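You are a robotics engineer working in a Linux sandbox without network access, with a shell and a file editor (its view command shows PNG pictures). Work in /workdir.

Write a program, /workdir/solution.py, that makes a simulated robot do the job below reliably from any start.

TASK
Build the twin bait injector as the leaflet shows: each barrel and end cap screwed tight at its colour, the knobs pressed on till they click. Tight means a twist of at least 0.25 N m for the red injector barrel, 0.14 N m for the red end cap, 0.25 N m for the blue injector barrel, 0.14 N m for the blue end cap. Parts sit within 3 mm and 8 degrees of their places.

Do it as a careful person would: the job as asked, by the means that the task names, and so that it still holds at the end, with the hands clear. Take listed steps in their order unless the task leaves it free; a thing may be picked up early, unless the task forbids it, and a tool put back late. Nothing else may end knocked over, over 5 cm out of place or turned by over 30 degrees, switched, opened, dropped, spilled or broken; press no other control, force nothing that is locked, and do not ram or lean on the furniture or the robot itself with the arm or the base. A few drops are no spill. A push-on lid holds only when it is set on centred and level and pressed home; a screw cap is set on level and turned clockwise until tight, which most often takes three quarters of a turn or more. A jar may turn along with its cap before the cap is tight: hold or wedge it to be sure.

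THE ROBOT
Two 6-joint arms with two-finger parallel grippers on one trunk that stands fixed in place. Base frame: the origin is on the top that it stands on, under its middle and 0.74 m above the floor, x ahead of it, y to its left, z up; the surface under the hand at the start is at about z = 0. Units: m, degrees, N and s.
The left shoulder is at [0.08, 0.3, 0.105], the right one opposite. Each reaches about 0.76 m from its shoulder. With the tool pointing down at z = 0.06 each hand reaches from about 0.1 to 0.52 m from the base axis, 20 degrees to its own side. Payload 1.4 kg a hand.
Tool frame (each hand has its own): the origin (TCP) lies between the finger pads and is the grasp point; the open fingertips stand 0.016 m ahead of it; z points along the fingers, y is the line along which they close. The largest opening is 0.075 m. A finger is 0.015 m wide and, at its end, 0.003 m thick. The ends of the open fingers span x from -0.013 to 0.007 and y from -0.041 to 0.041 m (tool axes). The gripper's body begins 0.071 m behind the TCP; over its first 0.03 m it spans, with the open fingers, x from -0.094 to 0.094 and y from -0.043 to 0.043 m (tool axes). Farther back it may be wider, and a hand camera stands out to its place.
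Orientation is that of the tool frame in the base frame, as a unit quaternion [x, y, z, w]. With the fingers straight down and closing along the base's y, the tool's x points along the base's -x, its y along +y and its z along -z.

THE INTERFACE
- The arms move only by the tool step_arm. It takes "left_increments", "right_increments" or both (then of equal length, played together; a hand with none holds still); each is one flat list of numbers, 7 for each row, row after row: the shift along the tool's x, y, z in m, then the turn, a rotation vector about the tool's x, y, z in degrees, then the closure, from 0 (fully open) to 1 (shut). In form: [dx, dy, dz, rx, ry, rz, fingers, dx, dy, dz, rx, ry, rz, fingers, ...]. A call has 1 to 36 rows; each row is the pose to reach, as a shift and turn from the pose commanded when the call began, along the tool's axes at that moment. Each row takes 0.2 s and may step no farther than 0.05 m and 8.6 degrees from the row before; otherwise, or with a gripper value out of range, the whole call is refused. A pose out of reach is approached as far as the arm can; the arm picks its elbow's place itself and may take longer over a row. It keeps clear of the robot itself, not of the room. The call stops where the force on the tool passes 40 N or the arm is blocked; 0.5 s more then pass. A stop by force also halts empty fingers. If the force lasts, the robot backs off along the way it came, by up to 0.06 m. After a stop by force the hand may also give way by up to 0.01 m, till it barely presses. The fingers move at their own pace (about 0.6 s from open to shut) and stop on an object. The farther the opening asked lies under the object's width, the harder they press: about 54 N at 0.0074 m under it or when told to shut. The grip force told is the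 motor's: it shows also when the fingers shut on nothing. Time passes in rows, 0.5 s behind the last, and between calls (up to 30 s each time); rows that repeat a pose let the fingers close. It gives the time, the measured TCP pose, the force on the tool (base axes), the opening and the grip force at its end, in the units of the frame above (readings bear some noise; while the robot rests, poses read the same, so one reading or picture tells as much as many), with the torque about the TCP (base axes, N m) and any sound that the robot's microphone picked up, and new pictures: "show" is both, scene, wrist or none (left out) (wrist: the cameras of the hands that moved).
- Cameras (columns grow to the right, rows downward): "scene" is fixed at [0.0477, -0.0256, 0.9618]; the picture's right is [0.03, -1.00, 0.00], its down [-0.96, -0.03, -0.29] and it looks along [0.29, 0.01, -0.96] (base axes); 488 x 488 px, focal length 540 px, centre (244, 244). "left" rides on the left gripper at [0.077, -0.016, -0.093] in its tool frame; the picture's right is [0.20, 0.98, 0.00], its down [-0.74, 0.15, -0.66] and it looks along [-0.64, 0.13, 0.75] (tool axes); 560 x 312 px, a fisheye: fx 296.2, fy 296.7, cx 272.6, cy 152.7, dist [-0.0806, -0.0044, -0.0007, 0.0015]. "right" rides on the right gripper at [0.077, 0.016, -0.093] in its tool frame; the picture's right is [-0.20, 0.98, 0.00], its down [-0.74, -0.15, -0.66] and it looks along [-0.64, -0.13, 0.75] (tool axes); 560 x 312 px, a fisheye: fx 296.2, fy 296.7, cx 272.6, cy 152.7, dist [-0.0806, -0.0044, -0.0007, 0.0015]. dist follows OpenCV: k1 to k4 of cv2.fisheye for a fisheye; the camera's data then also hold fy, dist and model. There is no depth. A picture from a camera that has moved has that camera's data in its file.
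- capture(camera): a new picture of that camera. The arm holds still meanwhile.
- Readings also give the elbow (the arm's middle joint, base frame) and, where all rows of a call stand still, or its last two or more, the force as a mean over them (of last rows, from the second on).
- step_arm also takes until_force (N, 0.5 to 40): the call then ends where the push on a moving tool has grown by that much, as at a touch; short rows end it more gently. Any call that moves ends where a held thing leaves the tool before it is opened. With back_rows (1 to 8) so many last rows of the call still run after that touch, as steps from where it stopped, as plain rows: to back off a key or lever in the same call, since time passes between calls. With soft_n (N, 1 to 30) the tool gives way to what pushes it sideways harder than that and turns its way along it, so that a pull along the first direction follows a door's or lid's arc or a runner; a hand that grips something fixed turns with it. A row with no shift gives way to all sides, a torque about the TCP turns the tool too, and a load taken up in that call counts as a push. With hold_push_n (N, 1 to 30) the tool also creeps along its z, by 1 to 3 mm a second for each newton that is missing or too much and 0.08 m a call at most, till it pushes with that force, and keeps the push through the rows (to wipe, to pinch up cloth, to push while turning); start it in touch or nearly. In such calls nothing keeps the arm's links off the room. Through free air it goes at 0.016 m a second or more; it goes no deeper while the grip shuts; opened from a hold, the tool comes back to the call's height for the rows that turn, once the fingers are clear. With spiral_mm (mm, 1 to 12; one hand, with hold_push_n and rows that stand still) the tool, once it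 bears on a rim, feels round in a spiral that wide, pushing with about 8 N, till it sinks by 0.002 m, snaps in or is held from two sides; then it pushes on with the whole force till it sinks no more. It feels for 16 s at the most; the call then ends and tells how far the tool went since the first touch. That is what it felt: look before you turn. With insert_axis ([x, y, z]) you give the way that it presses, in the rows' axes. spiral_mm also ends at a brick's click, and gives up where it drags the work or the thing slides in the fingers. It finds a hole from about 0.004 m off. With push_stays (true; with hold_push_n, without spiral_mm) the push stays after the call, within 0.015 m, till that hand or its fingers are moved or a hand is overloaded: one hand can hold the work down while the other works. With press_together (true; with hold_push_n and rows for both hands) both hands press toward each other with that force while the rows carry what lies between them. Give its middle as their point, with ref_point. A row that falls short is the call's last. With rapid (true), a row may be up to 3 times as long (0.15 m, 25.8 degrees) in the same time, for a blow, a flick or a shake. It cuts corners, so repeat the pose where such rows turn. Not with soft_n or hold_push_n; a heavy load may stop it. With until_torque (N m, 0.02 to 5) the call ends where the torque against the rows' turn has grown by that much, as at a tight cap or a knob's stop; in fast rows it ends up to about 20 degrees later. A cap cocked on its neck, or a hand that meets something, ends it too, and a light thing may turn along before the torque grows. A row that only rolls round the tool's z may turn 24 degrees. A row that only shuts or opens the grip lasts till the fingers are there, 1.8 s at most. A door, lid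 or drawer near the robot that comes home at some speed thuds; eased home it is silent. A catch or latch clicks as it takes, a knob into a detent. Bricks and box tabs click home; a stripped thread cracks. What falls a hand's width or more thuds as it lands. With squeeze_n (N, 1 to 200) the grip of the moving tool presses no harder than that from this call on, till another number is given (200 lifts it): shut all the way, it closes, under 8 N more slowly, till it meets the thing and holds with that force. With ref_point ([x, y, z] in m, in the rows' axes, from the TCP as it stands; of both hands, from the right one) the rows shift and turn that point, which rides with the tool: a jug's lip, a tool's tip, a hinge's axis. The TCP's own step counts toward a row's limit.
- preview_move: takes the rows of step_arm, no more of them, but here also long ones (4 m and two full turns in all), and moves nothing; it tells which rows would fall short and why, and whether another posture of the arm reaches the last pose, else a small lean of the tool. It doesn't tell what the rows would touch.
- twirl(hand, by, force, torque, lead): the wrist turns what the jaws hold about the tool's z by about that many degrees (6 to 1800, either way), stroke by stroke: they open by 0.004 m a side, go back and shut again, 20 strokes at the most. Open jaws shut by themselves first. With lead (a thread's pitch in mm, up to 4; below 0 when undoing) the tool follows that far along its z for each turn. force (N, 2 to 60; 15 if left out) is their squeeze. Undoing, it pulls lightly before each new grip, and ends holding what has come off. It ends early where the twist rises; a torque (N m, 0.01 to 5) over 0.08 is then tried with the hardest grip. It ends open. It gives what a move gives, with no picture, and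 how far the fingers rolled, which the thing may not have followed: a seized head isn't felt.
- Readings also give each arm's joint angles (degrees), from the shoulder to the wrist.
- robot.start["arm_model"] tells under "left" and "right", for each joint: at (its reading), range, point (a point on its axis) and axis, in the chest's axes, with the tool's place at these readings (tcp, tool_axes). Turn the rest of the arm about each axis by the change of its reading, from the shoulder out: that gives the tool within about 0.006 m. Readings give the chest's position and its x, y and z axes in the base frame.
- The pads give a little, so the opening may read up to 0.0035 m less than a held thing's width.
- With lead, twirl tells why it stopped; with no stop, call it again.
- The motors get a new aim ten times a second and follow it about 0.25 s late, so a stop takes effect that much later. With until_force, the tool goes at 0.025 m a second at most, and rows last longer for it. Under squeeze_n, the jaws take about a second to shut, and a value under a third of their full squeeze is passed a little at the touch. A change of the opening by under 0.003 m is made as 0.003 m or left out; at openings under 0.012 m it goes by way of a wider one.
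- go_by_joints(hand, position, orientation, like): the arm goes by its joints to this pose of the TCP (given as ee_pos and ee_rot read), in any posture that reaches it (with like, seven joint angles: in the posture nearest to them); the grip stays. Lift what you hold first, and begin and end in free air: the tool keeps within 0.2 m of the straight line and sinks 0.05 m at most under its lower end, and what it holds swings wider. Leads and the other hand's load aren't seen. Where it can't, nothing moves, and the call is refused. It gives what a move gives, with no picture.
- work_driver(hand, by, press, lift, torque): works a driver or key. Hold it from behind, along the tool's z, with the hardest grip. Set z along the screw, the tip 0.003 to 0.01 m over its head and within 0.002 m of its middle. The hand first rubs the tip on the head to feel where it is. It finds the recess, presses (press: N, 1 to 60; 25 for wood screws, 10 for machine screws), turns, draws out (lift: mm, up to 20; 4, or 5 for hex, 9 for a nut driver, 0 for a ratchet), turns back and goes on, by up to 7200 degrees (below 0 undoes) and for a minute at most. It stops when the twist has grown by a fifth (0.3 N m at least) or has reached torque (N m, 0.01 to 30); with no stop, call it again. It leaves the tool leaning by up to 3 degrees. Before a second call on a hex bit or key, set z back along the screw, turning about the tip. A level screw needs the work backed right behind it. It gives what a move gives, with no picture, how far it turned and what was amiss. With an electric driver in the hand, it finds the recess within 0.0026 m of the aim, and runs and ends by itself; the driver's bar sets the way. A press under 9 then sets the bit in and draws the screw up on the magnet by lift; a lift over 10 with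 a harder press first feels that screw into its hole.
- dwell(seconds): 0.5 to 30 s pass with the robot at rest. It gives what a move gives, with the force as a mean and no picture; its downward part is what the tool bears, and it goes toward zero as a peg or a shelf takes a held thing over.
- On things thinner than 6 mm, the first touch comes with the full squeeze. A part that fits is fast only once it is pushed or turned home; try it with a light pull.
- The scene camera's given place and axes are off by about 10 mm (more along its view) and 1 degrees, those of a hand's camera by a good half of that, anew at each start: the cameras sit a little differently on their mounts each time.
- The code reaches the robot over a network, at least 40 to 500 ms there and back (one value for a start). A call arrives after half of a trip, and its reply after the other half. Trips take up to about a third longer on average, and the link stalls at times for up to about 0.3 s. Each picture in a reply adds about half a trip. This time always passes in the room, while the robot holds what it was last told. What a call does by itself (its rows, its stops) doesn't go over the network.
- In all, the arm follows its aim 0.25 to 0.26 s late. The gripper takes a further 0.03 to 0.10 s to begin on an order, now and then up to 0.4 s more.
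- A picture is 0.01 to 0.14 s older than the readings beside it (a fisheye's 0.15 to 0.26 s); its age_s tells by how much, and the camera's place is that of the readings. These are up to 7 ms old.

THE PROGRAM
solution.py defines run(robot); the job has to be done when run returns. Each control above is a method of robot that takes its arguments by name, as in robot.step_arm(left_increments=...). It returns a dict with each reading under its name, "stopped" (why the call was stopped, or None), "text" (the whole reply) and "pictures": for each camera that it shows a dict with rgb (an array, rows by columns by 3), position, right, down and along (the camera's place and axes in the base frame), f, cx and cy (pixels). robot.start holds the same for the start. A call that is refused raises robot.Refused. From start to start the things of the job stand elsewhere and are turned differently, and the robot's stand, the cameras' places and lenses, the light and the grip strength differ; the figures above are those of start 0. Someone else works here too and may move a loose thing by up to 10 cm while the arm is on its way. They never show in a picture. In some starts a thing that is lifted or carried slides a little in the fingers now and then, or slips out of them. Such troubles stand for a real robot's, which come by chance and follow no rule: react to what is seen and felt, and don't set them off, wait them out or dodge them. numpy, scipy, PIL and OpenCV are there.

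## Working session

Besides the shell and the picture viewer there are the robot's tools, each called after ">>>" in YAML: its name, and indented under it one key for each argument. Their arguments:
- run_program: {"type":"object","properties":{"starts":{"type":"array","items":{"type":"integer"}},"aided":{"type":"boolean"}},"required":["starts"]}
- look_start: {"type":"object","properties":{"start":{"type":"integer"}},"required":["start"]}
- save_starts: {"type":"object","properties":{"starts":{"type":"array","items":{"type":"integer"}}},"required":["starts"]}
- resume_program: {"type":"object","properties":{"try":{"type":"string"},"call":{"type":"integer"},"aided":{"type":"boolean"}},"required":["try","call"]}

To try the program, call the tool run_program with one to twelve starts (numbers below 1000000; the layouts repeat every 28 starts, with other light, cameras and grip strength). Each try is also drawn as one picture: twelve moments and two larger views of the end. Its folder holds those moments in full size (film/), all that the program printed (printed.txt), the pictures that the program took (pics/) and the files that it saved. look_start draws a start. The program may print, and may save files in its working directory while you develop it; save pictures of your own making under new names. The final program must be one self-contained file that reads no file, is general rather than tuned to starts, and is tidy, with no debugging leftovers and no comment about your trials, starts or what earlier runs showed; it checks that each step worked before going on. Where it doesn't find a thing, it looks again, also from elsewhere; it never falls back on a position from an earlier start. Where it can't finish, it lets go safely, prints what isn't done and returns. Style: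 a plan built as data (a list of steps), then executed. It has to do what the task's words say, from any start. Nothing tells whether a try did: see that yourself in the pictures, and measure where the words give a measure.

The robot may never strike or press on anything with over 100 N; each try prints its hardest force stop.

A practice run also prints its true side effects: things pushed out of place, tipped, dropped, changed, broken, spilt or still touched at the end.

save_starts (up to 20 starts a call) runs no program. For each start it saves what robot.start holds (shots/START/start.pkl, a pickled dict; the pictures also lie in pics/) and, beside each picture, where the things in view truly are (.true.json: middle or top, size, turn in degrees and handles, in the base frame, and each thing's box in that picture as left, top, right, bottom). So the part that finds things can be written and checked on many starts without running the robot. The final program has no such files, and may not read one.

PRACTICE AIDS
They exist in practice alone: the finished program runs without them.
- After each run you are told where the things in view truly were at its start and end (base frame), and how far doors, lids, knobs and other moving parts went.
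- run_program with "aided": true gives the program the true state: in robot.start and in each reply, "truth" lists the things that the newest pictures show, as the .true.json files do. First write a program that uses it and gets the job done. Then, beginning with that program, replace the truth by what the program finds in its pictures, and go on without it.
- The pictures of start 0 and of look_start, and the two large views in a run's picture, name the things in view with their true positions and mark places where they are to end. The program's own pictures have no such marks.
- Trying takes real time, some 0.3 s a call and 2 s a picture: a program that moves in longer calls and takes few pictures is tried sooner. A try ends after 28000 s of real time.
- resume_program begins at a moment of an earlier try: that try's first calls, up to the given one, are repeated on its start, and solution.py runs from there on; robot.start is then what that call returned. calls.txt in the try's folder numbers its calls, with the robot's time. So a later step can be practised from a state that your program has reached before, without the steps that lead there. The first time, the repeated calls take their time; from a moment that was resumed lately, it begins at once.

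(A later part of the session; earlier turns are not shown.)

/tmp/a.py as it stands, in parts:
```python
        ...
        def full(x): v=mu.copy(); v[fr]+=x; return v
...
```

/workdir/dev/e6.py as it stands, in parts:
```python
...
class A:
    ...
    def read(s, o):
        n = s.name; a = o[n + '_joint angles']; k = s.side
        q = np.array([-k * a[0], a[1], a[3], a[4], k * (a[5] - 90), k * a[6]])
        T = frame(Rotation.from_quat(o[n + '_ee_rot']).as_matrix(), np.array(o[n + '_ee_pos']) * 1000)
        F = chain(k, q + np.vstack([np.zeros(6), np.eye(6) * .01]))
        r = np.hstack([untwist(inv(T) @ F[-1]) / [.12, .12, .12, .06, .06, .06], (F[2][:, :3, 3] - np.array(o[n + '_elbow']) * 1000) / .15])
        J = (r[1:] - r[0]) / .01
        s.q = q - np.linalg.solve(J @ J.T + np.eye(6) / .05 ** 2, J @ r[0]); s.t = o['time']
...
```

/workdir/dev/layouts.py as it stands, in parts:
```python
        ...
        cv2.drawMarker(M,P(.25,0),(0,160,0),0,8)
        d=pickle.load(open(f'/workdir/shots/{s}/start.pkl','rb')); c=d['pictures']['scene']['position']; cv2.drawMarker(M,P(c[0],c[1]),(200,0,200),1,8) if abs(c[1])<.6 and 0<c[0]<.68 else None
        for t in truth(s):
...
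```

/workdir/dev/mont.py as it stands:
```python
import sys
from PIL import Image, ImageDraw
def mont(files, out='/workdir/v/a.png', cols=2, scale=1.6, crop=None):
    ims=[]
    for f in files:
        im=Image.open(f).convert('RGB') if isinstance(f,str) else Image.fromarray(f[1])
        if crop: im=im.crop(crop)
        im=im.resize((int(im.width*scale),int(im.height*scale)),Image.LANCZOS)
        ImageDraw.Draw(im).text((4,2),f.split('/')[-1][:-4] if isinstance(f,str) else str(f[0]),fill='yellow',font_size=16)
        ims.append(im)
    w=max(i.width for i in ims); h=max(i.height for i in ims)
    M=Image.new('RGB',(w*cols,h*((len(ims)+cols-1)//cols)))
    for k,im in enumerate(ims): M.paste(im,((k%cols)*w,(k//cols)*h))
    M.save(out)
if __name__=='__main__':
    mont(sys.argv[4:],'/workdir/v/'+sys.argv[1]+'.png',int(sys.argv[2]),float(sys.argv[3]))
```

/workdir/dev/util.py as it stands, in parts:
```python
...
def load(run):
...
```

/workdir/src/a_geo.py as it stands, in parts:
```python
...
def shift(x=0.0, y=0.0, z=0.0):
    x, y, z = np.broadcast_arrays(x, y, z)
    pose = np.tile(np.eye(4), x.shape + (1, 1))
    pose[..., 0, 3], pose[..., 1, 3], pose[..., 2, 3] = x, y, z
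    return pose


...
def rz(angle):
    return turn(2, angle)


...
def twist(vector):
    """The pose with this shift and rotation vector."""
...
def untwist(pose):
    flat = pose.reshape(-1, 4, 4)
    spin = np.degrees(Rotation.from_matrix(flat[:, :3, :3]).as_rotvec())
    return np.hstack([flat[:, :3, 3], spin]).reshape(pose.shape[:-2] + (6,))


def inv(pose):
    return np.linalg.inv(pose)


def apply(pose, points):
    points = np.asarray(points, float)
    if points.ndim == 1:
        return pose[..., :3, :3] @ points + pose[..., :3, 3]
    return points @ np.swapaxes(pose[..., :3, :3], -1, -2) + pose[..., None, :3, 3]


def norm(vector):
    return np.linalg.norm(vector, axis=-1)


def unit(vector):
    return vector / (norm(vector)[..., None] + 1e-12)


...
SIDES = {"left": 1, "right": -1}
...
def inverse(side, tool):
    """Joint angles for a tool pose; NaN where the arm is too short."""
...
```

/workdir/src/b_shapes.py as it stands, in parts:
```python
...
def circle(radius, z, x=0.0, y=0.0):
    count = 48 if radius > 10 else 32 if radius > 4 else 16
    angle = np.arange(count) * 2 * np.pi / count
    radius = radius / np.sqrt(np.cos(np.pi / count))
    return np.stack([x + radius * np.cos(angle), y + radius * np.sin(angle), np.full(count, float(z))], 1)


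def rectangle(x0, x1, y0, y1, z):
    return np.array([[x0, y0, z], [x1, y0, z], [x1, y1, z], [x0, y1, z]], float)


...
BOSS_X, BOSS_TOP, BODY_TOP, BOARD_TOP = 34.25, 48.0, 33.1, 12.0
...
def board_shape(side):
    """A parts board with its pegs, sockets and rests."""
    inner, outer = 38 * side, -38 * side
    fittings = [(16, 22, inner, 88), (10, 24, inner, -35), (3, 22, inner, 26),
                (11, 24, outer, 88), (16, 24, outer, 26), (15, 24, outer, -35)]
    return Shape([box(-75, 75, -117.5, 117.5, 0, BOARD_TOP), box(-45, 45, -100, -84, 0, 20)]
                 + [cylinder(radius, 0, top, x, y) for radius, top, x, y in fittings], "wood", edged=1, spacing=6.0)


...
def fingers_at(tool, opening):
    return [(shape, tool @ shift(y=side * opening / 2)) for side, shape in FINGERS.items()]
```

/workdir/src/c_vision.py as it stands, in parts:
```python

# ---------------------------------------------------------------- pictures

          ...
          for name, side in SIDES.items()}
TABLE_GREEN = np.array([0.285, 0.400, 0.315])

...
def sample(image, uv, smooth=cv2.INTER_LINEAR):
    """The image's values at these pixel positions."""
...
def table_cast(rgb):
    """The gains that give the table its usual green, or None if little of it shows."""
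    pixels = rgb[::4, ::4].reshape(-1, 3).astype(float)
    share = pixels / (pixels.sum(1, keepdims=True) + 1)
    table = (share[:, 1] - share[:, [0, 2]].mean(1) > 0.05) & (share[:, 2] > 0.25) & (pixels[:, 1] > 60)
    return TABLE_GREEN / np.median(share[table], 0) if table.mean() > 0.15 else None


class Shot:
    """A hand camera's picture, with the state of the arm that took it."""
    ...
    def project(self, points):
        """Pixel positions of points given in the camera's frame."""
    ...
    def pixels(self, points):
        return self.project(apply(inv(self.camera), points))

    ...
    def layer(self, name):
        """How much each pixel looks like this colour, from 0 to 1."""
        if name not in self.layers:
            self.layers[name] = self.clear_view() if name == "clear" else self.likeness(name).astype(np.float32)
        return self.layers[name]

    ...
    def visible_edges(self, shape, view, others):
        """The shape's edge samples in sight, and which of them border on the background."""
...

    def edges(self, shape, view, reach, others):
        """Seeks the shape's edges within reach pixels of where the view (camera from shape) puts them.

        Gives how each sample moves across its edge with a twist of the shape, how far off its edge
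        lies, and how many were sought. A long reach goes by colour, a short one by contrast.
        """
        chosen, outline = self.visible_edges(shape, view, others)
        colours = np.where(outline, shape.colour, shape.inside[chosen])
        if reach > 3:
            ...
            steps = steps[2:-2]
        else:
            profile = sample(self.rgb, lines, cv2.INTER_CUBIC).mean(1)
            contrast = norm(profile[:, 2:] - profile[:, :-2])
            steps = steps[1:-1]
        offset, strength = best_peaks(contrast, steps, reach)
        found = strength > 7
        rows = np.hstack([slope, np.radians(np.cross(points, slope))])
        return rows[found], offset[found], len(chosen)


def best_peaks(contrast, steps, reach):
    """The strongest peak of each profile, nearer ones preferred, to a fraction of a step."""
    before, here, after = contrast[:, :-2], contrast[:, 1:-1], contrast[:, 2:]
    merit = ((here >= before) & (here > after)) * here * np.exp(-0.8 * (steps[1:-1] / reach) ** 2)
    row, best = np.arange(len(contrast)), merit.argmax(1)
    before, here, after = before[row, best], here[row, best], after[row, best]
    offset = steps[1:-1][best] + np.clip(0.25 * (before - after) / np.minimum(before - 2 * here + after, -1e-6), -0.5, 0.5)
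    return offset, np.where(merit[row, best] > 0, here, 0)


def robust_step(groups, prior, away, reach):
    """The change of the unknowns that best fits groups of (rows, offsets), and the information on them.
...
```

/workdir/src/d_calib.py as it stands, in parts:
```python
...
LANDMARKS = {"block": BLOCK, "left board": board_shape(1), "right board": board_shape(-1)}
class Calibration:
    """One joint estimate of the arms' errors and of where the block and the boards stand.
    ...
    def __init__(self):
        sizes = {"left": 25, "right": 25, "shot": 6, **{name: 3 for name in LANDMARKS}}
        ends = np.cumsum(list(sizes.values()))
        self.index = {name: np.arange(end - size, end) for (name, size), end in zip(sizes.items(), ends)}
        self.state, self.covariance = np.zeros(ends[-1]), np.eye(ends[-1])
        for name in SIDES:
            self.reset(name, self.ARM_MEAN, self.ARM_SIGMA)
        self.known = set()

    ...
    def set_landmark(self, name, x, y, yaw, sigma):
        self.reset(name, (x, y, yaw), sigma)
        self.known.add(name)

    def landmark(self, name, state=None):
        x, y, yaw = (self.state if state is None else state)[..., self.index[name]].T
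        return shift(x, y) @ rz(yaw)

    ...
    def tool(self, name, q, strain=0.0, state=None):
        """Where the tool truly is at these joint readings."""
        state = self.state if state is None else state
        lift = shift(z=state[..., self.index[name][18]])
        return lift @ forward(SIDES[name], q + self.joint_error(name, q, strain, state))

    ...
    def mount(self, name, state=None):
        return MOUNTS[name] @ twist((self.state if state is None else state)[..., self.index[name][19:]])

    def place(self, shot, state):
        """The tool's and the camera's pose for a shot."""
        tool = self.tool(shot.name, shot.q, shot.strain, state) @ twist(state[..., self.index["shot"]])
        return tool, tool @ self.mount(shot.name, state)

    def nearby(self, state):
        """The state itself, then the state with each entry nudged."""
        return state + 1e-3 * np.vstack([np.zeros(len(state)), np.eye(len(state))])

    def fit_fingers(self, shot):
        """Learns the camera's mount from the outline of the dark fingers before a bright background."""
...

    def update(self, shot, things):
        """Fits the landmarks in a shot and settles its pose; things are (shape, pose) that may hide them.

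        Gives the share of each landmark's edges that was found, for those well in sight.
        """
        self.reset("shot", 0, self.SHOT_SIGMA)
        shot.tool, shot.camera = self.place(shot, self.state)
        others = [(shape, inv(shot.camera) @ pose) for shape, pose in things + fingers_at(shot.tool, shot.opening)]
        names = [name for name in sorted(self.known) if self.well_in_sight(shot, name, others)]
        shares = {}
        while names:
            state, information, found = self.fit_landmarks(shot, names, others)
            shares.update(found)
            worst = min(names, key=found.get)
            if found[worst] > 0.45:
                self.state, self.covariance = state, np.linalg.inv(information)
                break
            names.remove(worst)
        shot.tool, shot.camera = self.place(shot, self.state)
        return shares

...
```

```bash
cd /workdir && cat > src/e_find.py <<'E'


# ---------------------------------------------------------------- finding things

CELL = 4.0
GRID = np.stack(np.meshgrid(np.arange(60, 720, CELL), np.arange(-720, 720, CELL), indexing="ij"), -1)


def floor_map(shots, colour, z):
    """How much each place at height z looks like a colour, averaged over the shots that see it."""
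    points = np.dstack([GRID, np.full(GRID.shape[:2], z)])
    total, weights = 0.0, 1e-3
    for shot in shots:
        uv, sight = shot.pixels(points), shot.camera[:3, 3] - points
        weight = sample(shot.layer("clear"), uv) * (sight[..., 2] / norm(sight)) ** 3
        total, weights = total + weight * sample(shot.layer(colour), uv), weights + weight
    return (total / weights).astype(np.float32)


def best_placement(shots, patches, allowed=True):
    """Where a flat pattern of (colour, height, weight, outline, hole) fits best: score, x, y and yaw."""
    maps = {(colour, z): floor_map(shots, colour, z) for colour, z, *_ in patches}
    half = int(max(norm(outline[:, :2]).max() for _, _, _, outline, _ in patches) / CELL) + 2
    best = (-np.inf,)
    for yaw in range(0, 360, 6):
        score = 0.0
        for colour, z, weight, *outlines in patches:
            kernel = np.zeros((2 * half + 1,) * 2, np.float32)
            for outline, value in zip(outlines, (1, 0)):
                if outline is not None:
                    corners = (apply(rz(yaw), outline)[:, 1::-1] / CELL + half) * 16
                    cv2.fillConvexPoly(kernel, corners.round().astype(np.int32), value, shift=4)
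            score = score + weight * cv2.filter2D(maps[colour, z], -1, kernel / kernel.sum())
        score = np.where(allowed, score, -np.inf)
        cell = np.unravel_index(score.argmax(), score.shape)
        best = max(best, (score[cell], *GRID[cell], yaw))
    return best


def seek_block(shots):
    base = rectangle(-80, 80, -50, 50, 0)
    return best_placement(shots, [
        ("grey", BODY_TOP, 0.25, rectangle(-56, 56, -22, 22, 0), None),
        ("table", 9, -0.5, base, None),
        ("red patch", 9, 0.25, rectangle(-56, -30, -45, -32, 0), None),
        ("blue patch", 9, 0.25, rectangle(30, 56, -45, -32, 0), None),
        ("table", 9, 0.25, rectangle(-100, 100, -70, 70, 0), base * 1.1)])


def seek_board(shots, side):
    top = rectangle(-75, 75, -117, 117, 0)
    return best_placement(shots, [
        ("wood", BOARD_TOP, 1.0, top, None),
        ("wood", BOARD_TOP, -1.0, rectangle(-95, 95, -137, 137, 0), top),
        ("orange", 25, 0.3, circle(22, 0, -38 * side, -35), None)], GRID[..., 1] * side > 0)
E
cat > dev/off.py <<'E'
import sys,glob,pickle,time; sys.path.insert(0,'/workdir/dev')
for _f in sorted(glob.glob('/workdir/src/[a-y]_*.py')): exec(compile(open(_f).read(),_f,'exec'))
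from mont import mont
np.set_printoptions(precision=2,suppress=True,linewidth=200)
def overlay(shot,items,s=2,crop=None,others=[]):
    im=cv2.resize(np.clip(shot.rgb,0,255).astype(np.uint8),None,fx=s,fy=s,interpolation=cv2.INTER_CUBIC); U=[]
    fing=[(a,inv(shot.camera)@b) for a,b in fingers_at(shot.tool,shot.opening)+others]
    for k,(shape,pose) in enumerate(items):
        view=inv(shot.camera)@pose; ch,ol=shot.visible_edges(shape,view,fing); uv=shot.project(apply(view,shape.points[ch])); U.append(uv)
        for (u,v),o in zip(uv,ol): cv2.circle(im,(int(((u+.5)*s-.5)*8),int(((v+.5)*s-.5)*8)),7,(255,0,255) if o else (0,255,255),-1,cv2.LINE_AA,3)
    if crop:
        c=(shot.pixels(apply(items[0][1],items[0][0].centre))*s).astype(int); im=np.pad(im,((crop,crop),(crop,crop),(0,0))); c=np.clip(c,0,[560*s,312*s]); im=im[c[1]:c[1]+2*crop,c[0]:c[0]+2*crop]
    return np.ascontiguousarray(im)
E
cat > dev/cal1.py <<'E'
exec(open('/workdir/dev/off.py').read())
def process(run,verbose=True):
    D,tr=pickle.load(open(run+'/shots.pkl','rb')); cal=Calibration(); G={}
    for n in SIDES: G[n]=np.median([g for g in [table_cast(d['picture']['rgb']) for d in D if d['name']==n] if g is not None],0)
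    S=[]
    for d in D:
        s=Shot(d['picture'],d['name'],d['aim'],d['opening'],G[d['name']]); s.tag=d['tag']; s.truth=d['truth']; S.append(s)
    for s in S:
        if s.tag=='park': print('fingers',cal.fit_fingers(s),cal.state[cal.index[s.name][19:]],G[s.name])
    sv=[s for s in S if s.tag=='survey']
    for s in sv: s.tool,s.camera=cal.place(s,cal.state)
    t=time.time()
    for n in LANDMARKS:
        r=seek_block(sv) if n=='block' else seek_board(sv,SIDES[n.split()[0]]); print(n,np.array(r)); cal.set_landmark(n,*r[1:],(12,12,5))
    print('seek',time.time()-t); t=time.time()
    for s in sv+[s for s in S if s.tag in('block','board')]:
        s.shares=cal.update(s,[]); s.noise=cal.state[cal.index['shot']].copy()
        if verbose: print(s.name[0],s.tag,{k[0]:round(float(v),2) for k,v in s.shares.items()},s.noise)
    print('update',(time.time()-t)/58)
    for n in LANDMARKS: print(n,cal.state[cal.index[n]],np.sqrt(np.diag(cal.covariance))[cal.index[n]])
    for n in SIDES: print(n,cal.state[cal.index[n]])
    print([(t['centre'],t['yaw']) for s in S[-1:] for t in s.truth if 'block' in t['name'] or 'brace' in t['name'] or 'link' in t['name']])
    return cal,S
if __name__=='__main__':
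    cal,S=process('/workdir/runs/012_start'+sys.argv[1])
    sv=[s for s in S if s.tag=='survey']
    mont([(i,overlay(s,[(LANDMARKS[n],cal.landmark(n)) for n in LANDMARKS],1)) for i,s in enumerate(sv[:12])],cols=3,scale=1)
    for s in S:
        if s.tag=='lash':
            import copy; c=copy.deepcopy(cal); c.SHOT_SIGMA=cal.SHOT_SIGMA*5; c.update(s,[]); t=inverse(1,shift(z=-cal.state[18])@s.tool)
            if 'q0' not in dir(): q0,t0=s.q,t
            print(s.strain,s.q-q0,t-t0,(s.tool-cal.tool('left',s.q,s.strain))[:3,3])
E
python3 dev/cal1.py 2
```

```text
fingers 0.9826086956521739 [-0.88  2.45  5.8  -0.11  0.14  0.63] [0.95 1.08 0.97]
fingers 0.9912280701754386 [ 0.95  0.18 -2.05  0.34  0.37  0.06] [0.89 1.08 1.03]
block [   0.59  312.   -132.     12.  ]
left board [  0.57 324.   116.   270.  ]
right board [   0.74  268.   -392.    276.  ]
seek 3.6682486534118652
l survey {'l': 0.57} [-0.    0.   -0.01 -0.    0.   -0.  ]
l survey {'l': 0.7} [ 0.05 -0.01  0.03  0.01  0.01  0.  ]
l survey {'l': 0.41} [0. 0. 0. 0. 0. 0.]
l survey {'b': 0.85, 'l': 0.41} [ 0.09  0.01 -0.14  0.04 -0.03  0.02]
l survey {'b': 0.69, 'l': 0.62} [ 0.08 -0.06 -0.07  0.   -0.01  0.06]
l survey {'l': 0.26} [0. 0. 0. 0. 0. 0.]
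l survey {'l': 0.21} [0. 0. 0. 0. 0. 0.]
r survey {'b': 0.94, 'r': 1.0} [-0.02  0.03 -0.06  0.02  0.01 -0.01]
r survey {'b': 0.92, 'r': 0.67} [-0.27 -0.72 -0.18  0.14 -0.1   0.12]
r survey {'b': 0.53, 'l': 0.29} [ 0.05 -0.15  0.1   0.06  0.02  0.  ]
r survey {'b': 0.61, 'l': 0.16} [-0.07 -0.07 -0.08  0.03 -0.03  0.  ]
r survey {'b': 0.8, 'r': 0.55} [ 0.13  0.28  0.01  0.    0.02 -0.06]
r survey {'b': 0.73, 'r': 0.4} [-0.35 -0.51 -0.02  0.11 -0.08  0.04]
r survey {'b': 0.15, 'r': 0.62} [-0.22 -0.52 -0.02  0.1  -0.08  0.1 ]
l board {'l': 0.51} [-0.07  0.18 -0.28 -0.01 -0.04 -0.  ]
l board {'l': 0.48} [-0.05  0.18 -0.29 -0.01 -0.04 -0.01]
l board {'l': 0.41} [0. 0. 0. 0. 0. 0.]
l board {'l': 0.49} [-0.31 -0.29 -0.02  0.09 -0.07 -0.03]
l board {'l': 0.38} [0. 0. 0. 0. 0. 0.]
l block {'b': 0.91, 'l': 0.39} [ 0.05  0.04 -0.05 -0.03 -0.02  0.08]
l block {'b': 0.86, 'l': 0.23} [-0.03  0.31 -0.12 -0.06 -0.05  0.03]
l block {'b': 0.87, 'l': 0.42} [ 0.08 -0.   -0.   -0.02 -0.02  0.04]
l block {'b': 0.9, 'l': 0.34} [ 0.07  0.07 -0.2  -0.01 -0.03  0.03]
l block {'b': 0.88, 'l': 0.23} [ 0.33  0.13  0.15 -0.06  0.03  0.03]
l block {'b': 0.74, 'l': 0.49} [ 0.24  0.56  0.66 -0.11  0.08  0.04]
l block {'b': 0.9, 'l': 0.42} [-0.02  0.12  0.16 -0.04 -0.03  0.03]
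l board {'l': 0.53} [ 0.38  0.23  0.41 -0.05  0.1   0.01]
l board {'l': 0.52} [-0.27  0.17 -0.27 -0.05 -0.08 -0.03]
l board {'l': 0.59} [-0.01  0.07 -0.45 -0.04 -0.04  0.03]
l board {'b': 0.93, 'l': 0.43} [ 0.    0.37 -0.13 -0.09 -0.01 -0.09]
l board {'b': 0.89, 'l': 0.47} [ 0.04  0.15 -0.2  -0.05 -0.   -0.06]
l board {'b': 0.69, 'l': 0.64} [ 0.06  0.23 -0.39 -0.04  0.01 -0.01]
l board {'b': 0.71, 'l': 0.63} [-0.3   0.37 -0.46 -0.08 -0.05  0.05]
l board {'b': 0.78, 'l': 0.59} [-0.39  0.3  -0.29 -0.09 -0.07  0.03]
l board {'b': 0.97, 'l': 0.61} [ 0.6  -0.07 -0.14  0.06  0.12 -0.02]
l block {'b': 0.75, 'l': 0.41, 'r': 0.6} [ 0.16  0.79  0.37 -0.05  0.11  0.15]
r board {'b': 0.42, 'r': 0.65} [ 0.2   0.01 -0.01  0.05  0.03 -0.06]
r board {'b': 0.45, 'r': 0.48} [-0.54  0.06 -0.19 -0.02 -0.02  0.02]
r board {'b': 0.41, 'r': 0.54} [-0.25  0.4  -0.3  -0.06 -0.06 -0.08]
r board {'r': 0.73} [ 0.39  0.04  0.07 -0.01  0.06  0.04]
r board {'b': 0.36, 'r': 0.59} [ 0.02  0.19 -0.08  0.    0.   -0.07]
r board {'b': 0.34, 'r': 0.73} [ 0.59  0.13  0.16 -0.02  0.13  0.02]
r board {'b': 0.45, 'r': 0.56} [ 0.29 -0.02  0.17  0.05  0.08 -0.04]
r board {'b': 0.56, 'r': 0.59} [-0.66 -0.56  0.14  0.1  -0.03  0.12]
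r board {'b': 0.53, 'r': 0.67} [-0.39  0.28 -0.1  -0.1   0.01 -0.01]
r block {'b': 0.87, 'l': 0.18, 'r': 0.54} [-0.38  0.06  0.57  0.03 -0.01  0.1 ]
r block {'b': 0.18, 'l': 0.28, 'r': 0.23} [0. 0. 0. 0. 0. 0.]
r block {'b': 0.37, 'l': 0.16, 'r': 0.23} [0. 0. 0. 0. 0. 0.]
r board {'r': 0.14} [0. 0. 0. 0. 0. 0.]
r board {'b': 0.38, 'r': 0.68} [-0.78  0.62 -0.12 -0.12 -0.16 -0.1 ]
r board {'b': 1.0, 'r': 0.62} [ 0.13  1.57  0.5  -0.37  0.08 -0.02]
r board {'b': 0.31, 'r': 0.6} [-0.67  1.12 -0.09 -0.22 -0.12 -0.08]
r board {'b': 0.35, 'r': 0.73} [-0.37  0.45 -0.09 -0.11 -0.08 -0.  ]
r block {'b': 0.35} [0. 0. 0. 0. 0. 0.]
r block {'b': 0.95, 'r': 0.63} [-0.21 -0.08 -0.09  0.04 -0.11  0.01]
r block {'b': 0.83} [ 0.73 -0.62  0.34  0.1   0.14  0.1 ]
r block {'b': 0.88, 'r': 0.62} [ 0.56 -0.17  0.25  0.02  0.07  0.  ]
r block {'b': 0.85, 'r': 0.43} [-0.38 -0.41 -0.17  0.08 -0.11  0.01]
update 0.05019665586537328
block [ 317.93 -117.8    11.42] [0.23 0.27 0.06]
left board [350.57 132.82 271.83] [0.31 0.28 0.06]
right board [ 273.73 -378.72  277.65] [0.3  0.24 0.06]
left [ 1.45  0.33  0.23  2.71  0.89 -0.05 -0.    0.02  0.13  0.99  0.83 -0.   -0.18 -0.09 -0.09 -0.1  -0.03 -0.04  2.69 -0.76  2.26  5.75 -0.29  0.07  0.57]
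right [-0.64 -0.21  0.37 -0.76  2.56  0.13 -0.    0.06  0.15  0.33  1.47 -0.   -0.13 -0.13 -0.06 -0.    0.08 -0.05  6.02  0.31  1.   -2.48  0.7   0.62 -0.08]
[([0.319, -0.122, 0.024], 10.0), ([0.222, 0.126, 0.024], -90.0), ([0.178, -0.392, 0.024], -84.0)]
[-0.   -0.04  0.22 -0.19 -0.02  0.07] [0. 0. 0. 0. 0. 0.] [0. 0. 0. 0. 0. 0.] [-1.17 -0.02  0.2 ]
[ 0.09  0.53  0.61 -0.06  0.5   0.39] [ 0.13  0.03  0.03  0.53 -0.04  0.04] [ 0.06  0.06 -0.05  0.55 -0.09 -0.1 ] [-1.37 -0.11 -0.22]
[ 0.05  0.01  0.11 -0.01  0.04  0.04] [ 0.09 -0.03  0.03  0.51 -0.03  0.03] [ 0.06  0.05 -0.02  0.53 -0.07 -0.07] [-1.28 -0.1  -0.04]
[-0.05 -0.62 -0.35 -0.38 -0.48 -0.31] [-0.03 -0.02 -0.11  0.38  0.   -0.04] [ 0.02  0.12 -0.19  0.48 -0.01 -0.03] [-0.96 -0.12  0.33]
[-0.02 -0.08  0.04 -0.04  0.03  0.02] [-0.02  0.01 -0.05  0.37 -0.02 -0.02] [ 0.05  0.06 -0.09  0.4  -0.06 -0.09] [-0.9   0.24  0.2 ]
[0.24 0.97 1.17 0.19 0.82 0.84] [0.21 0.27 0.24 0.68 0.09 0.01] [ 0.05  0.45 -0.18  0.91  0.1  -0.08] [-1.05 -0.09 -0.2 ]
[ 0.08 -0.04  0.26 -0.07 -0.08 -0.  ] [0.16 0.24 0.13 0.71 0.13 0.02] [ 0.19  0.75 -0.48  1.15 -0.09 -0.27] [-0.79 -0.32 -0.28]
[ 0.01 -0.61 -0.38 -0.32 -0.49 -0.34] [-0.06  0.19  0.12  0.46  0.14  0.03] [ 0.01  0.34 -0.02  0.62  0.16  0.02] [-0.6   0.26  0.45]
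[-0.24 -1.08 -0.93 -0.88 -1.01 -0.57] [-0.51 -1.08 -0.85 -1.06 -0.56 -0.66] [-0.25 -0.51 -1.58 -0.35 -0.73 -0.87] [-0.18 -0.45  1.  ]
[-0.06 -0.04  0.01 -0.05 -0.   -0.01] [-0.41 -1.08 -0.75 -1.05 -0.6  -0.64] [-0.31 -0.96 -0.94 -0.83 -0.66 -0.74] [-0.84  0.09  0.42]
[0.04 0.54 0.06 0.43 0.45 0.42] [-0.23 -1.07 -0.18 -1.01 -0.6  -0.64] [-0.29 -1.05 -0.24 -0.97 -0.71 -0.72] [-1.54 -0.33  0.08]
```

View /workdir/v/a.png

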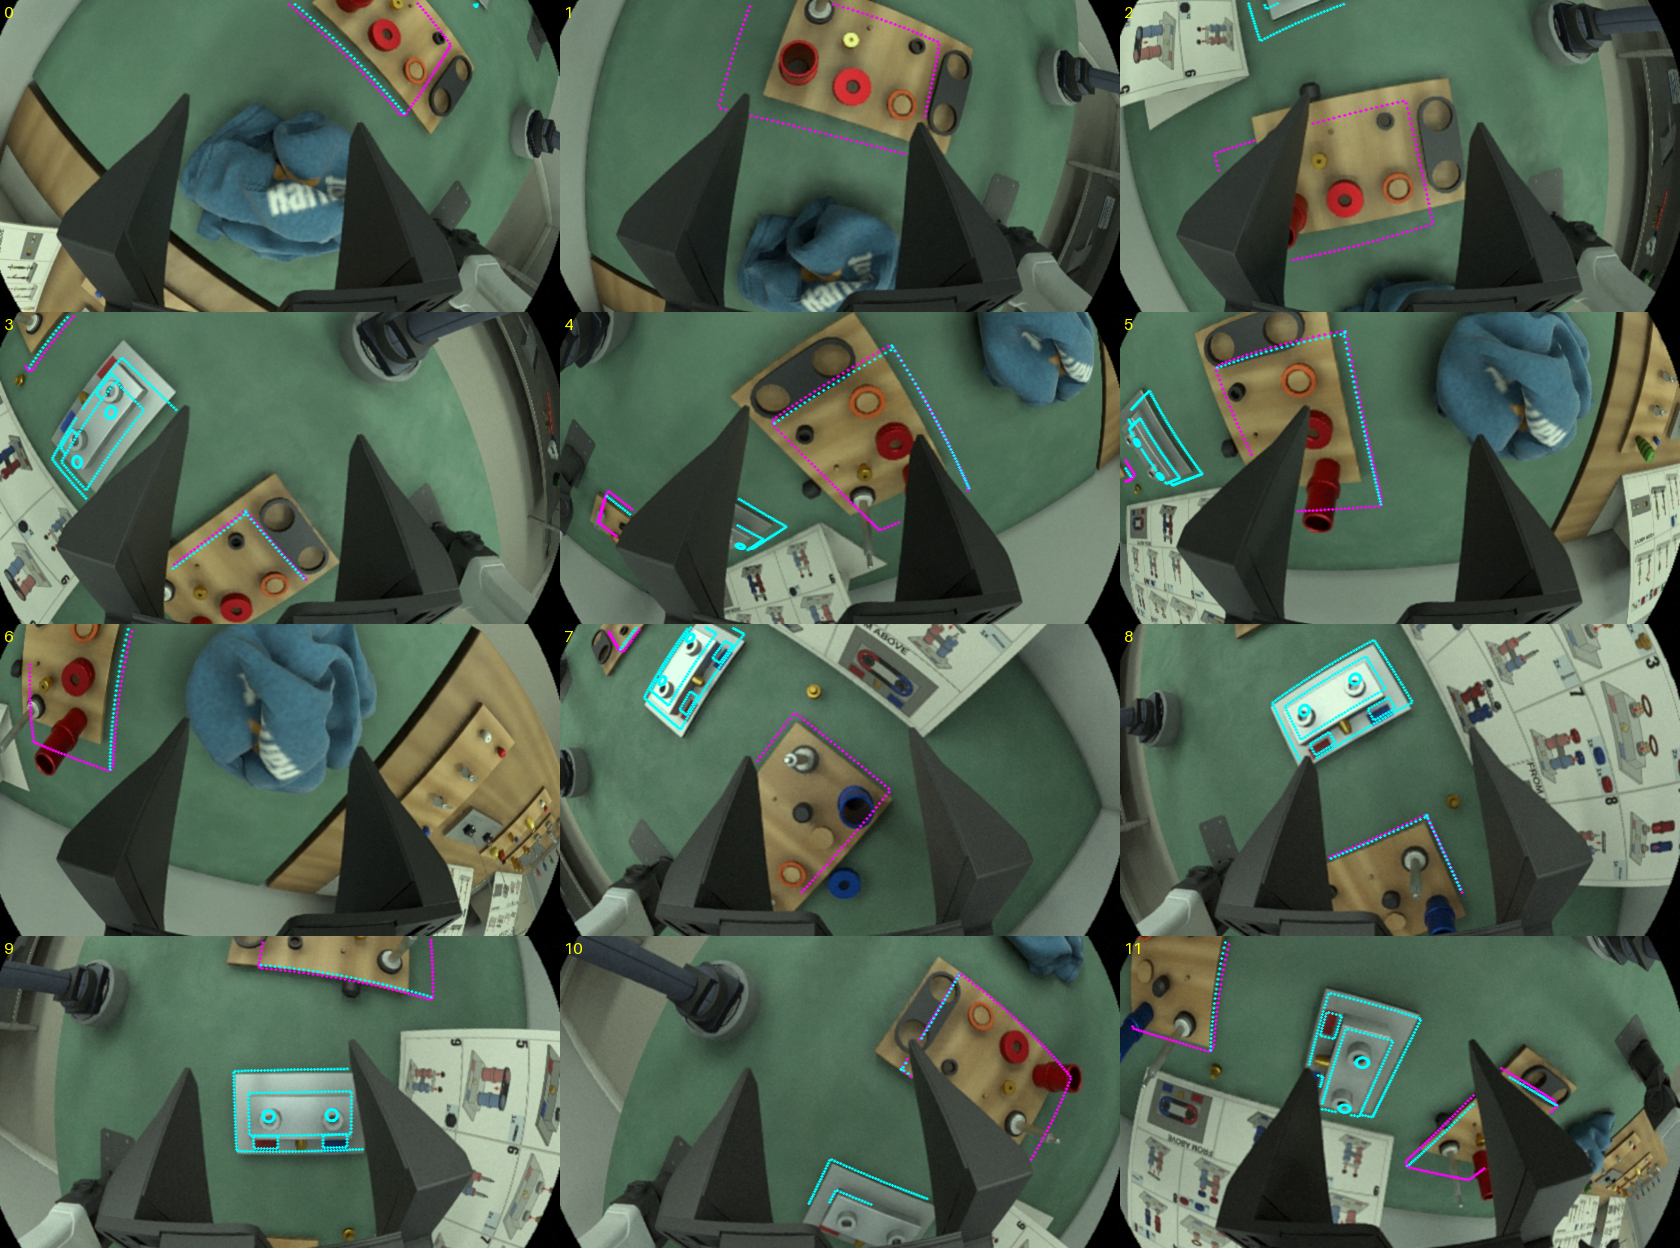

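```bash
cd /workdir && python3 - <<'E'
import re
p='src/d_calib.py'; s=open(p).read()
a=s.index('    def place(self'); b=s.index('    def nearby')
s=s[:a]+'''    def place(self, shot, state, wobble=np.zeros(6)):
        """The tool's and the camera's pose for a shot; the wobble is what the errors leave unexplained."""
        tool = self.tool(shot.name, shot.q, shot.strain, state) @ twist(wobble)
        return tool, tool @ self.mount(shot.name, state)

'''+s[b:]
s=s[:s.index('    def update(self')]+'''    def update(self, shots, things):
        """Fits the landmarks in the shots and settles the shots' poses.

        Things are (shape, pose) that may hide landmarks. Gives, for each landmark that is well in
        sight of a shot, the share of its edges that was found.
        """
        pairs, shares = [], {}
        for shot in shots:
            shot.tool, shot.camera = self.place(shot, self.state)
            others = [(shape, inv(shot.camera) @ pose) for shape, pose in things + fingers_at(shot.tool, shot.opening)]
            for name in sorted(self.known):
                view = inv(shot.camera) @ self.landmark(name)
                if norm(view[:3, 3]) < 450 and len(shot.visible_edges(LANDMARKS[name], view, others)[0]) > 35:
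                    pairs.append((shot, name, others))
        while pairs:
            unknowns, information, found = self.fit_landmarks(shots, pairs)
            shares.update({pair[:2]: share for pair, share in zip(pairs, found)})
            if min(found) > 0.55:
                count = len(self.state)
                self.state, self.covariance = unknowns[:count], np.linalg.inv(information)[:count, :count]
                for shot, wobble in zip(shots, unknowns[count:].reshape(-1, 6)):
                    shot.tool, shot.camera = self.place(shot, self.state, wobble)
                break
            pairs = [pair for pair, share in zip(pairs, found) if share > min(min(found) + 0.1, 0.55)]
        return shares

    def fit_landmarks(self, shots, pairs):
        count = len(self.state)
        mean = np.concatenate([self.state, np.zeros(6 * len(shots))])
        covariance = np.diag(np.concatenate([np.zeros(count), np.tile(self.WOBBLE ** 2, len(shots))]))
        covariance[:count, :count] = self.covariance
        unknowns, prior = mean.copy(), np.linalg.inv(covariance)

        def measure(shot, name, others, reach):
            columns = np.concatenate([np.arange(count), count + 6 * shots.index(shot) + np.arange(6)])
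            states = self.nearby(unknowns[columns])
            views = inv(self.place(shot, states, states[:, count:])[1]) @ self.landmark(name, states)
            change = np.zeros((6, len(unknowns)))
            change[:, columns] = untwist(inv(views[0]) @ views[1:]).T / 1e-3
            rows, offsets, sought = shot.edges(LANDMARKS[name], views[0], reach, others)
            return rows @ change, offsets, sought

        rows = np.vstack([measure(*pair, 6)[0] for pair in pairs])
        doubt = np.sqrt(np.percentile(np.sum(rows @ covariance * rows, 1), 90)) if len(rows) else 10
        for reach in [r for r in (30, 24, 18, 12, 8) if r < 4 * doubt] + [5, 3, 2, 1.5]:
            found = [measure(*pair, reach) for pair in pairs]
            step, information = robust_step([group[:2] for group in found], prior, unknowns - mean, reach)
            unknowns += step
        return unknowns, information, [np.sum(np.abs(offsets) < 0.7) / max(sought, 30) for _, offsets, sought in found]
'''
s=s.replace('SHOT_SIGMA','WOBBLE').replace('"right": 25, "shot": 6,','"right": 25,')
open(p,'w').write(s)
p='src/b_shapes.py'; s=open(p).read(); s=s.replace('"wood", edged=1','"off table", edged=1'); open(p,'w').write(s)
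p='dev/cal1.py'; s=open(p).read()
a=s.index("    for s in sv+[s"); b=s.index("    print('update'")
s=s[:a]+'''    sh=cal.update(sv,[]); print([(k[1][0],round(float(v),2)) for k,v in sh.items()],time.time()-t); t=time.time()
    for s in [s for s in S if s.tag in('block','board')]:
        s.shares=cal.update([s],[]); s.noise=untwist(inv(cal.place(s,cal.state)[0])@s.tool)
        if verbose: print(s.name[0],s.tag,{k[1][0]:round(float(v),2) for k,v in s.shares.items()},s.noise)
    print('shares',np.percentile([v for s in S if hasattr(s,'shares') for v in s.shares.values()],[5,20,50]),'wobble',np.std([s.noise for s in S if hasattr(s,'noise')],0))
'''+s[b:]
s=s[:s.index("    for s in S:\n        if s.tag=='lash'")].replace("sys.argv[1])","sys.argv[1],len(sys.argv)>2)")
open(p,'w').write(s)
import pickle,numpy as np
exec(open('dev/off.py').read())
G=[table_cast(pickle.load(open(f'shots/{s}/start.pkl','rb'))['pictures'][h]['rgb']) for s in range(27) for h in SIDES]; G=np.array([g for g in G if g is not None]); print(len(G),(TABLE_GREEN/G).mean(0).round(4).tolist(),G.std(0))
E
for s in 5 12 2; do python3 dev/cal1.py $s; done
```

```text
54 [0.3074, 0.3767, 0.3123] [0.03 0.01 0.03]
fingers 1.0 [ 2.4  -3.73 -9.88 -0.05  0.21 -0.08] [0.91 1.07 1.02]
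fingers 1.0 [-6.21  3.13 -1.36  0.16 -0.08 -0.36] [0.88 1.06 1.05]
block [  0.35 380.   112.   270.  ]
left board [  0.57 344.   312.   276.  ]
right board [   0.57  308.   -164.    264.  ]
seek 3.027968168258667
[('b', 0.95), ('l', 0.89), ('b', 0.9), ('l', 0.54), ('b', 0.99), ('l', 0.43), ('r', 0.71), ('b', 1.0), ('r', 0.72), ('b', 0.84), ('l', 0.71), ('b', 0.9), ('l', 0.9), ('b', 0.78), ('l', 0.93), ('r', 0.92), ('r', 0.96), ('b', 1.0), ('r', 0.93), ('b', 0.93), ('r', 0.54), ('r', 0.87), ('r', 0.48), ('r', 0.69)] 2.2797303199768066
shares [0.51 0.65 0.82] wobble [0.3  0.27 0.21 0.05 0.07 0.04]
update 0.03487125347400534
block [393.22 134.44 276.98] [0.19 0.26 0.05]
left board [338.95 335.8  273.52] [0.25 0.23 0.05]
right board [ 329.04 -153.47  264.46] [0.26 0.22 0.04]
left [-0.13 -0.22 -0.69 -0.08  3.39 -3.22  0.    0.03  0.12  0.67  0.9   0.   -0.12 -0.1  -0.03 -0.03  0.03 -0.06  1.59  2.2  -3.76 -9.71 -0.12  0.25 -0.21]
right [ 1.33  0.19 -0.18 -3.43  0.19  3.59  0.    0.02  0.14  0.08  1.33  0.   -0.11  0.01  0.01 -0.03  0.06 -0.07  6.75 -6.8   3.33 -1.42  0.22  0.16 -0.43]
[([0.39, 0.124, 0.024], -84.0), ([0.248, 0.321, 0.024], -87.0), ([0.229, -0.149, 0.024], -97.0)]
fingers 1.0 [-0.97 -4.43 -9.93  0.32  0.14 -0.08] [0.95 1.06 0.98]
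fingers 1.0 [-1.48  2.22  2.37  0.34 -0.27  0.04] [0.94 1.06 1.  ]
block [  0.58 288.    16.    96.  ]
left board [  0.65 344.   228.   270.  ]
right board [   0.51  376.   -284.    264.  ]
seek 2.8851025104522705
[('l', 0.52), ('b', 1.0), ('l', 0.86), ('b', 0.99), ('l', 0.89), ('b', 0.99), ('b', 0.74), ('l', 0.75), ('b', 0.86), ('l', 0.73), ('l', 0.8), ('r', 0.86), ('b', 0.98), ('r', 0.95), ('b', 0.95), ('r', 0.66), ('b', 0.99), ('l', 0.68), ('b', 0.74), ('r', 0.78), ('b', 0.92), ('r', 0.77), ('r', 0.9)] 1.6725761890411377
shares [0.53 0.64 0.88] wobble [0.16 0.26 0.15 0.05 0.04 0.04]
update 0.03320633542948756
block [287.6   16.66  90.65] [0.19 0.2  0.04]
left board [350.22 228.09 271.34] [0.22 0.22 0.04]
right board [ 364.37 -282.25  261.55] [0.23 0.21 0.04]
left [-0.88 -0.44 -0.7  -0.02  0.76 -1.61 -0.    0.06  0.08  0.52  0.97 -0.   -0.16 -0.05 -0.01 -0.05 -0.04 -0.05 -0.03 -1.26 -4.35 -9.81  0.34  0.23 -0.14]
right [-2.31 -0.02 -1.24  2.76  2.16 -4.06 -0.    0.04  0.13  0.67  0.92 -0.   -0.19 -0.09 -0.03 -0.04 -0.04 -0.03 -2.12 -0.65  2.4   2.38  0.4  -0.59  0.09]
[([0.29, 0.018, 0.024], 92.0), ([0.257, 0.226, 0.024], -88.0), ([0.282, -0.266, 0.024], -97.0)]
fingers 0.9826086956521739 [-0.88  2.45  5.8  -0.11  0.14  0.63] [0.95 1.08 0.97]
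fingers 0.9912280701754386 [ 0.95  0.18 -2.05  0.34  0.37  0.06] [0.89 1.08 1.03]
block [   0.59  312.   -132.     12.  ]
left board [  0.57 324.   116.   270.  ]
right board [   0.74  268.   -392.    276.  ]
seek 3.587965488433838
[('l', 0.57), ('l', 0.91), ('l', 0.83), ('b', 0.97), ('l', 0.79), ('l', 0.82), ('l', 0.69), ('l', 0.62), ('b', 0.68), ('r', 0.98), ('b', 0.81), ('r', 0.65), ('b', 0.92), ('l', 0.65), ('b', 1.0), ('l', 0.79), ('b', 0.65), ('r', 0.71), ('b', 0.92), ('r', 0.66), ('b', 0.89), ('r', 0.88)] 0.8644740581512451
shares [0.42 0.68 0.86] wobble [0.23 0.3  0.25 0.07 0.07 0.04]
update 0.04120891669700886
block [ 315.37 -115.06   11.17] [0.18 0.2  0.05]
left board [303.53 134.24 271.5 ] [0.23 0.2  0.04]
right board [ 269.3  -375.62  277.44] [0.23 0.18 0.05]
left [ 1.3  -0.78  0.43  3.05  1.22 -0.3  -0.    0.07  0.16  1.29  0.91 -0.   -0.22 -0.06 -0.03 -0.06 -0.04 -0.02  0.88 -1.26  2.13  5.98 -0.35  0.27  0.49]
right [ 0.46 -0.62 -0.71  0.18  2.27 -1.15 -0.    0.12  0.15  0.86  1.62 -0.   -0.15 -0.13 -0.08 -0.06 -0.01 -0.09  0.09  0.96  0.63 -2.16  0.47  0.4   0.05]
[([0.319, -0.122, 0.024], 10.0), ([0.222, 0.126, 0.024], -90.0), ([0.178, -0.392, 0.024], -84.0)]
```

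```bash
cd /workdir && sed -i 's/TABLE_GREEN = np.array(\[0.285, 0.400, 0.315\])/TABLE_GREEN = np.array([0.308, 0.378, 0.314])/' src/c_vision.py && cat > dev/dims.py <<'E'
# shared-dimension check: per edge group, how far the true edge lies outward (horizontally) and upward
import inspect,textwrap
_s=open('/workdir/src/c_vision.py').read(); _s=_s[_s.index('    def edges('):_s.index('def best_peaks')]
exec(textwrap.dedent(_s).replace('def edges','def edges2').replace('return rows[found], offset[found], len(chosen)','return rows[found], offset[found], chosen[found]'))
def dims(shape,obs,label,sig=(1,1,1,.3,.3,.3),reach=2.5,minn=25):
    """obs: (shot, pose, others); label(points,tangents)->(names, horizontal unit vectors)"""
    names,dirs=label(shape); U=sorted(set(names)); idx=np.array([U.index(n) for n in names]); G=[]
    for s,pose,others in obs:
        V=inv(s.camera); r,o,c=edges2(s,shape,V@pose,reach,[(a,V@b) for a,b in others+fingers_at(s.tool,s.opening)])
        if len(o)<15: continue
        B=np.zeros((len(o),2*len(U))); i=np.arange(len(o)); B[i,2*idx[c]]=np.sum(r[:,:3]*dirs[c],1); B[i,2*idx[c]+1]=r[:,2]; G.append((r,B,o,idx[c]))
    d=np.zeros(2*len(U)); P=np.diag(1/np.array(sig,float)**2); X=[np.zeros(6) for g in G]
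    for sc in (1.5,1,.6,.4,.3,.3):
        H=np.eye(len(d))/2.**2; g=np.zeros(len(d)); K=[]
        for (r,B,o,_),x in zip(G,X):
            w=1/(1+((r@x+B@d-o)/sc)**2)/.4**2/(1+len(o)/40); A=np.linalg.inv((r.T*w)@r+P); C=(r.T*w)@B; e=(r.T*w)@o
            H+=(B.T*w)@B-C.T@A@C; g+=(B.T*w)@o-C.T@A@e; K.append((A,C,e))
        d=np.linalg.solve(H,g); X=[A@(e-C@d) for A,C,e in K]
    sd=np.sqrt(np.diag(np.linalg.inv(H))); res=np.concatenate([r@x+B@d-o for (r,B,o,_),x in zip(G,X)]); k=np.concatenate([g[3] for g in G])
    for j,n in enumerate(U):
        if (k==j).sum()>=minn: print('  %-22s n=%4d out %5.2f(%.2f) up %5.2f(%.2f) mad %.2f in %.2f'%(n,(k==j).sum(),d[2*j],sd[2*j],d[2*j+1],sd[2*j+1],1.48*np.median(abs(res[k==j])),np.mean(abs(res[k==j])<.7)))
def round_label(shape):
    p=shape.points; r=norm(p[:,:2]); flat=abs(shape.tangents[:,2])<.1
    names=[('rim r%.1f z%.1f'%(round(a*2)/2,z)) if f else ('side r%.1f'%(round(a*2)/2) if abs(t)>.99 else 'cone z%d'%(z>shape.centre[2])) for a,z,f,t in zip(r,p[:,2],flat,shape.tangents[:,2])]
    return names,unit(p*[1,1,0])
def flat_label(shape):
    p=shape.points; t=shape.tangents; o=unit(shape.outward*[1,1,0]); names=[]
    for a,b in zip(p,t):
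        names.append('post' if abs(b[2])>.5 else 'y=%.0f z%.1f'%(abs(a[1]),a[2]) if abs(b[0])>.9999 else 'x=%.0f z%.1f'%(abs(a[0]),a[2]) if abs(b[1])>.9999 else 'arc r%.0f z%.1f'%(np.hypot(abs(a[0])-34,a[1]),a[2]))
    return names,o
E
cat > /tmp/t.py <<'E'
exec(open('/workdir/dev/cal1.py').read().split("if __name__")[0]); exec(open('/workdir/dev/dims.py').read())
R=[process('/workdir/runs/012_start%d'%s,False) for s in (2,5,12)]
for n in LANDMARKS:
    print(n); dims(LANDMARKS[n],[(s,cal.landmark(n),[]) for cal,S in R for s in S if hasattr(s,'shares') and s.shares.get((s,n),0)>.5],flat_label,sig=(.5,.5,.5,.1,.1,.1))
for cal,S in R:
    for s in S: s.layers={}; s.__dict__.pop('shares',None)
pickle.dump(R,open('/tmp/R.pkl','wb'))
E
python3 /tmp/t.py | grep -E "^  |^block$|board$|shares"
```

```text
shares [0.42 0.65 0.86] wobble [0.23 0.3  0.25 0.07 0.07 0.04]
shares [0.51 0.64 0.82] wobble [0.29 0.27 0.21 0.05 0.07 0.04]
shares [0.52 0.64 0.88] wobble [0.16 0.26 0.15 0.05 0.04 0.04]
block
  arc r6 z48.0           n=3774 out -0.01(0.03) up -0.23(0.12) mad 0.57 in 0.78
  x=28 z9.4              n= 506 out  0.01(0.07) up  1.37(0.23) mad 0.28 in 0.97
  x=58 z33.1             n=1446 out -0.02(0.04) up  0.23(0.14) mad 0.27 in 0.94
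  x=58 z9.4              n= 532 out -0.22(0.07) up  1.43(0.21) mad 0.29 in 0.97
  x=80 z9.4              n=2990 out  0.08(0.04) up  0.33(0.13) mad 0.25 in 0.94
  y=24 z33.1             n=3548 out -0.25(0.03) up  0.04(0.14) mad 0.28 in 0.94
  y=30 z9.4              n= 975 out -0.44(0.05) up  0.98(0.20) mad 0.24 in 0.93
  y=46 z9.4              n= 984 out  0.13(0.05) up  1.25(0.18) mad 0.22 in 0.99
  y=50 z9.4              n=4833 out -0.04(0.03) up  0.13(0.13) mad 0.21 in 0.99
left board
  post                   n=  66 out -0.57(0.19) up -0.00(2.00) mad 0.75 in 0.58
  x=75 z0.0              n= 774 out -1.26(0.12) up  0.83(0.28) mad 0.80 in 0.59
  x=75 z12.0             n=3236 out  0.24(0.04) up -0.67(0.15) mad 0.22 in 0.93
  y=118 z12.0            n=1664 out -0.19(0.17) up  0.72(0.41) mad 0.40 in 0.69
right board
  post                   n=  42 out -0.90(0.25) up  0.00(2.00) mad 0.57 in 0.71
  x=75 z0.0              n= 546 out -0.86(0.12) up  1.00(0.28) mad 0.71 in 0.66
  x=75 z12.0             n=2724 out  0.01(0.05) up -0.19(0.17) mad 0.22 in 0.95
  y=118 z12.0            n=1524 out  0.05(0.16) up  0.12(0.37) mad 0.18 in 0.94
```

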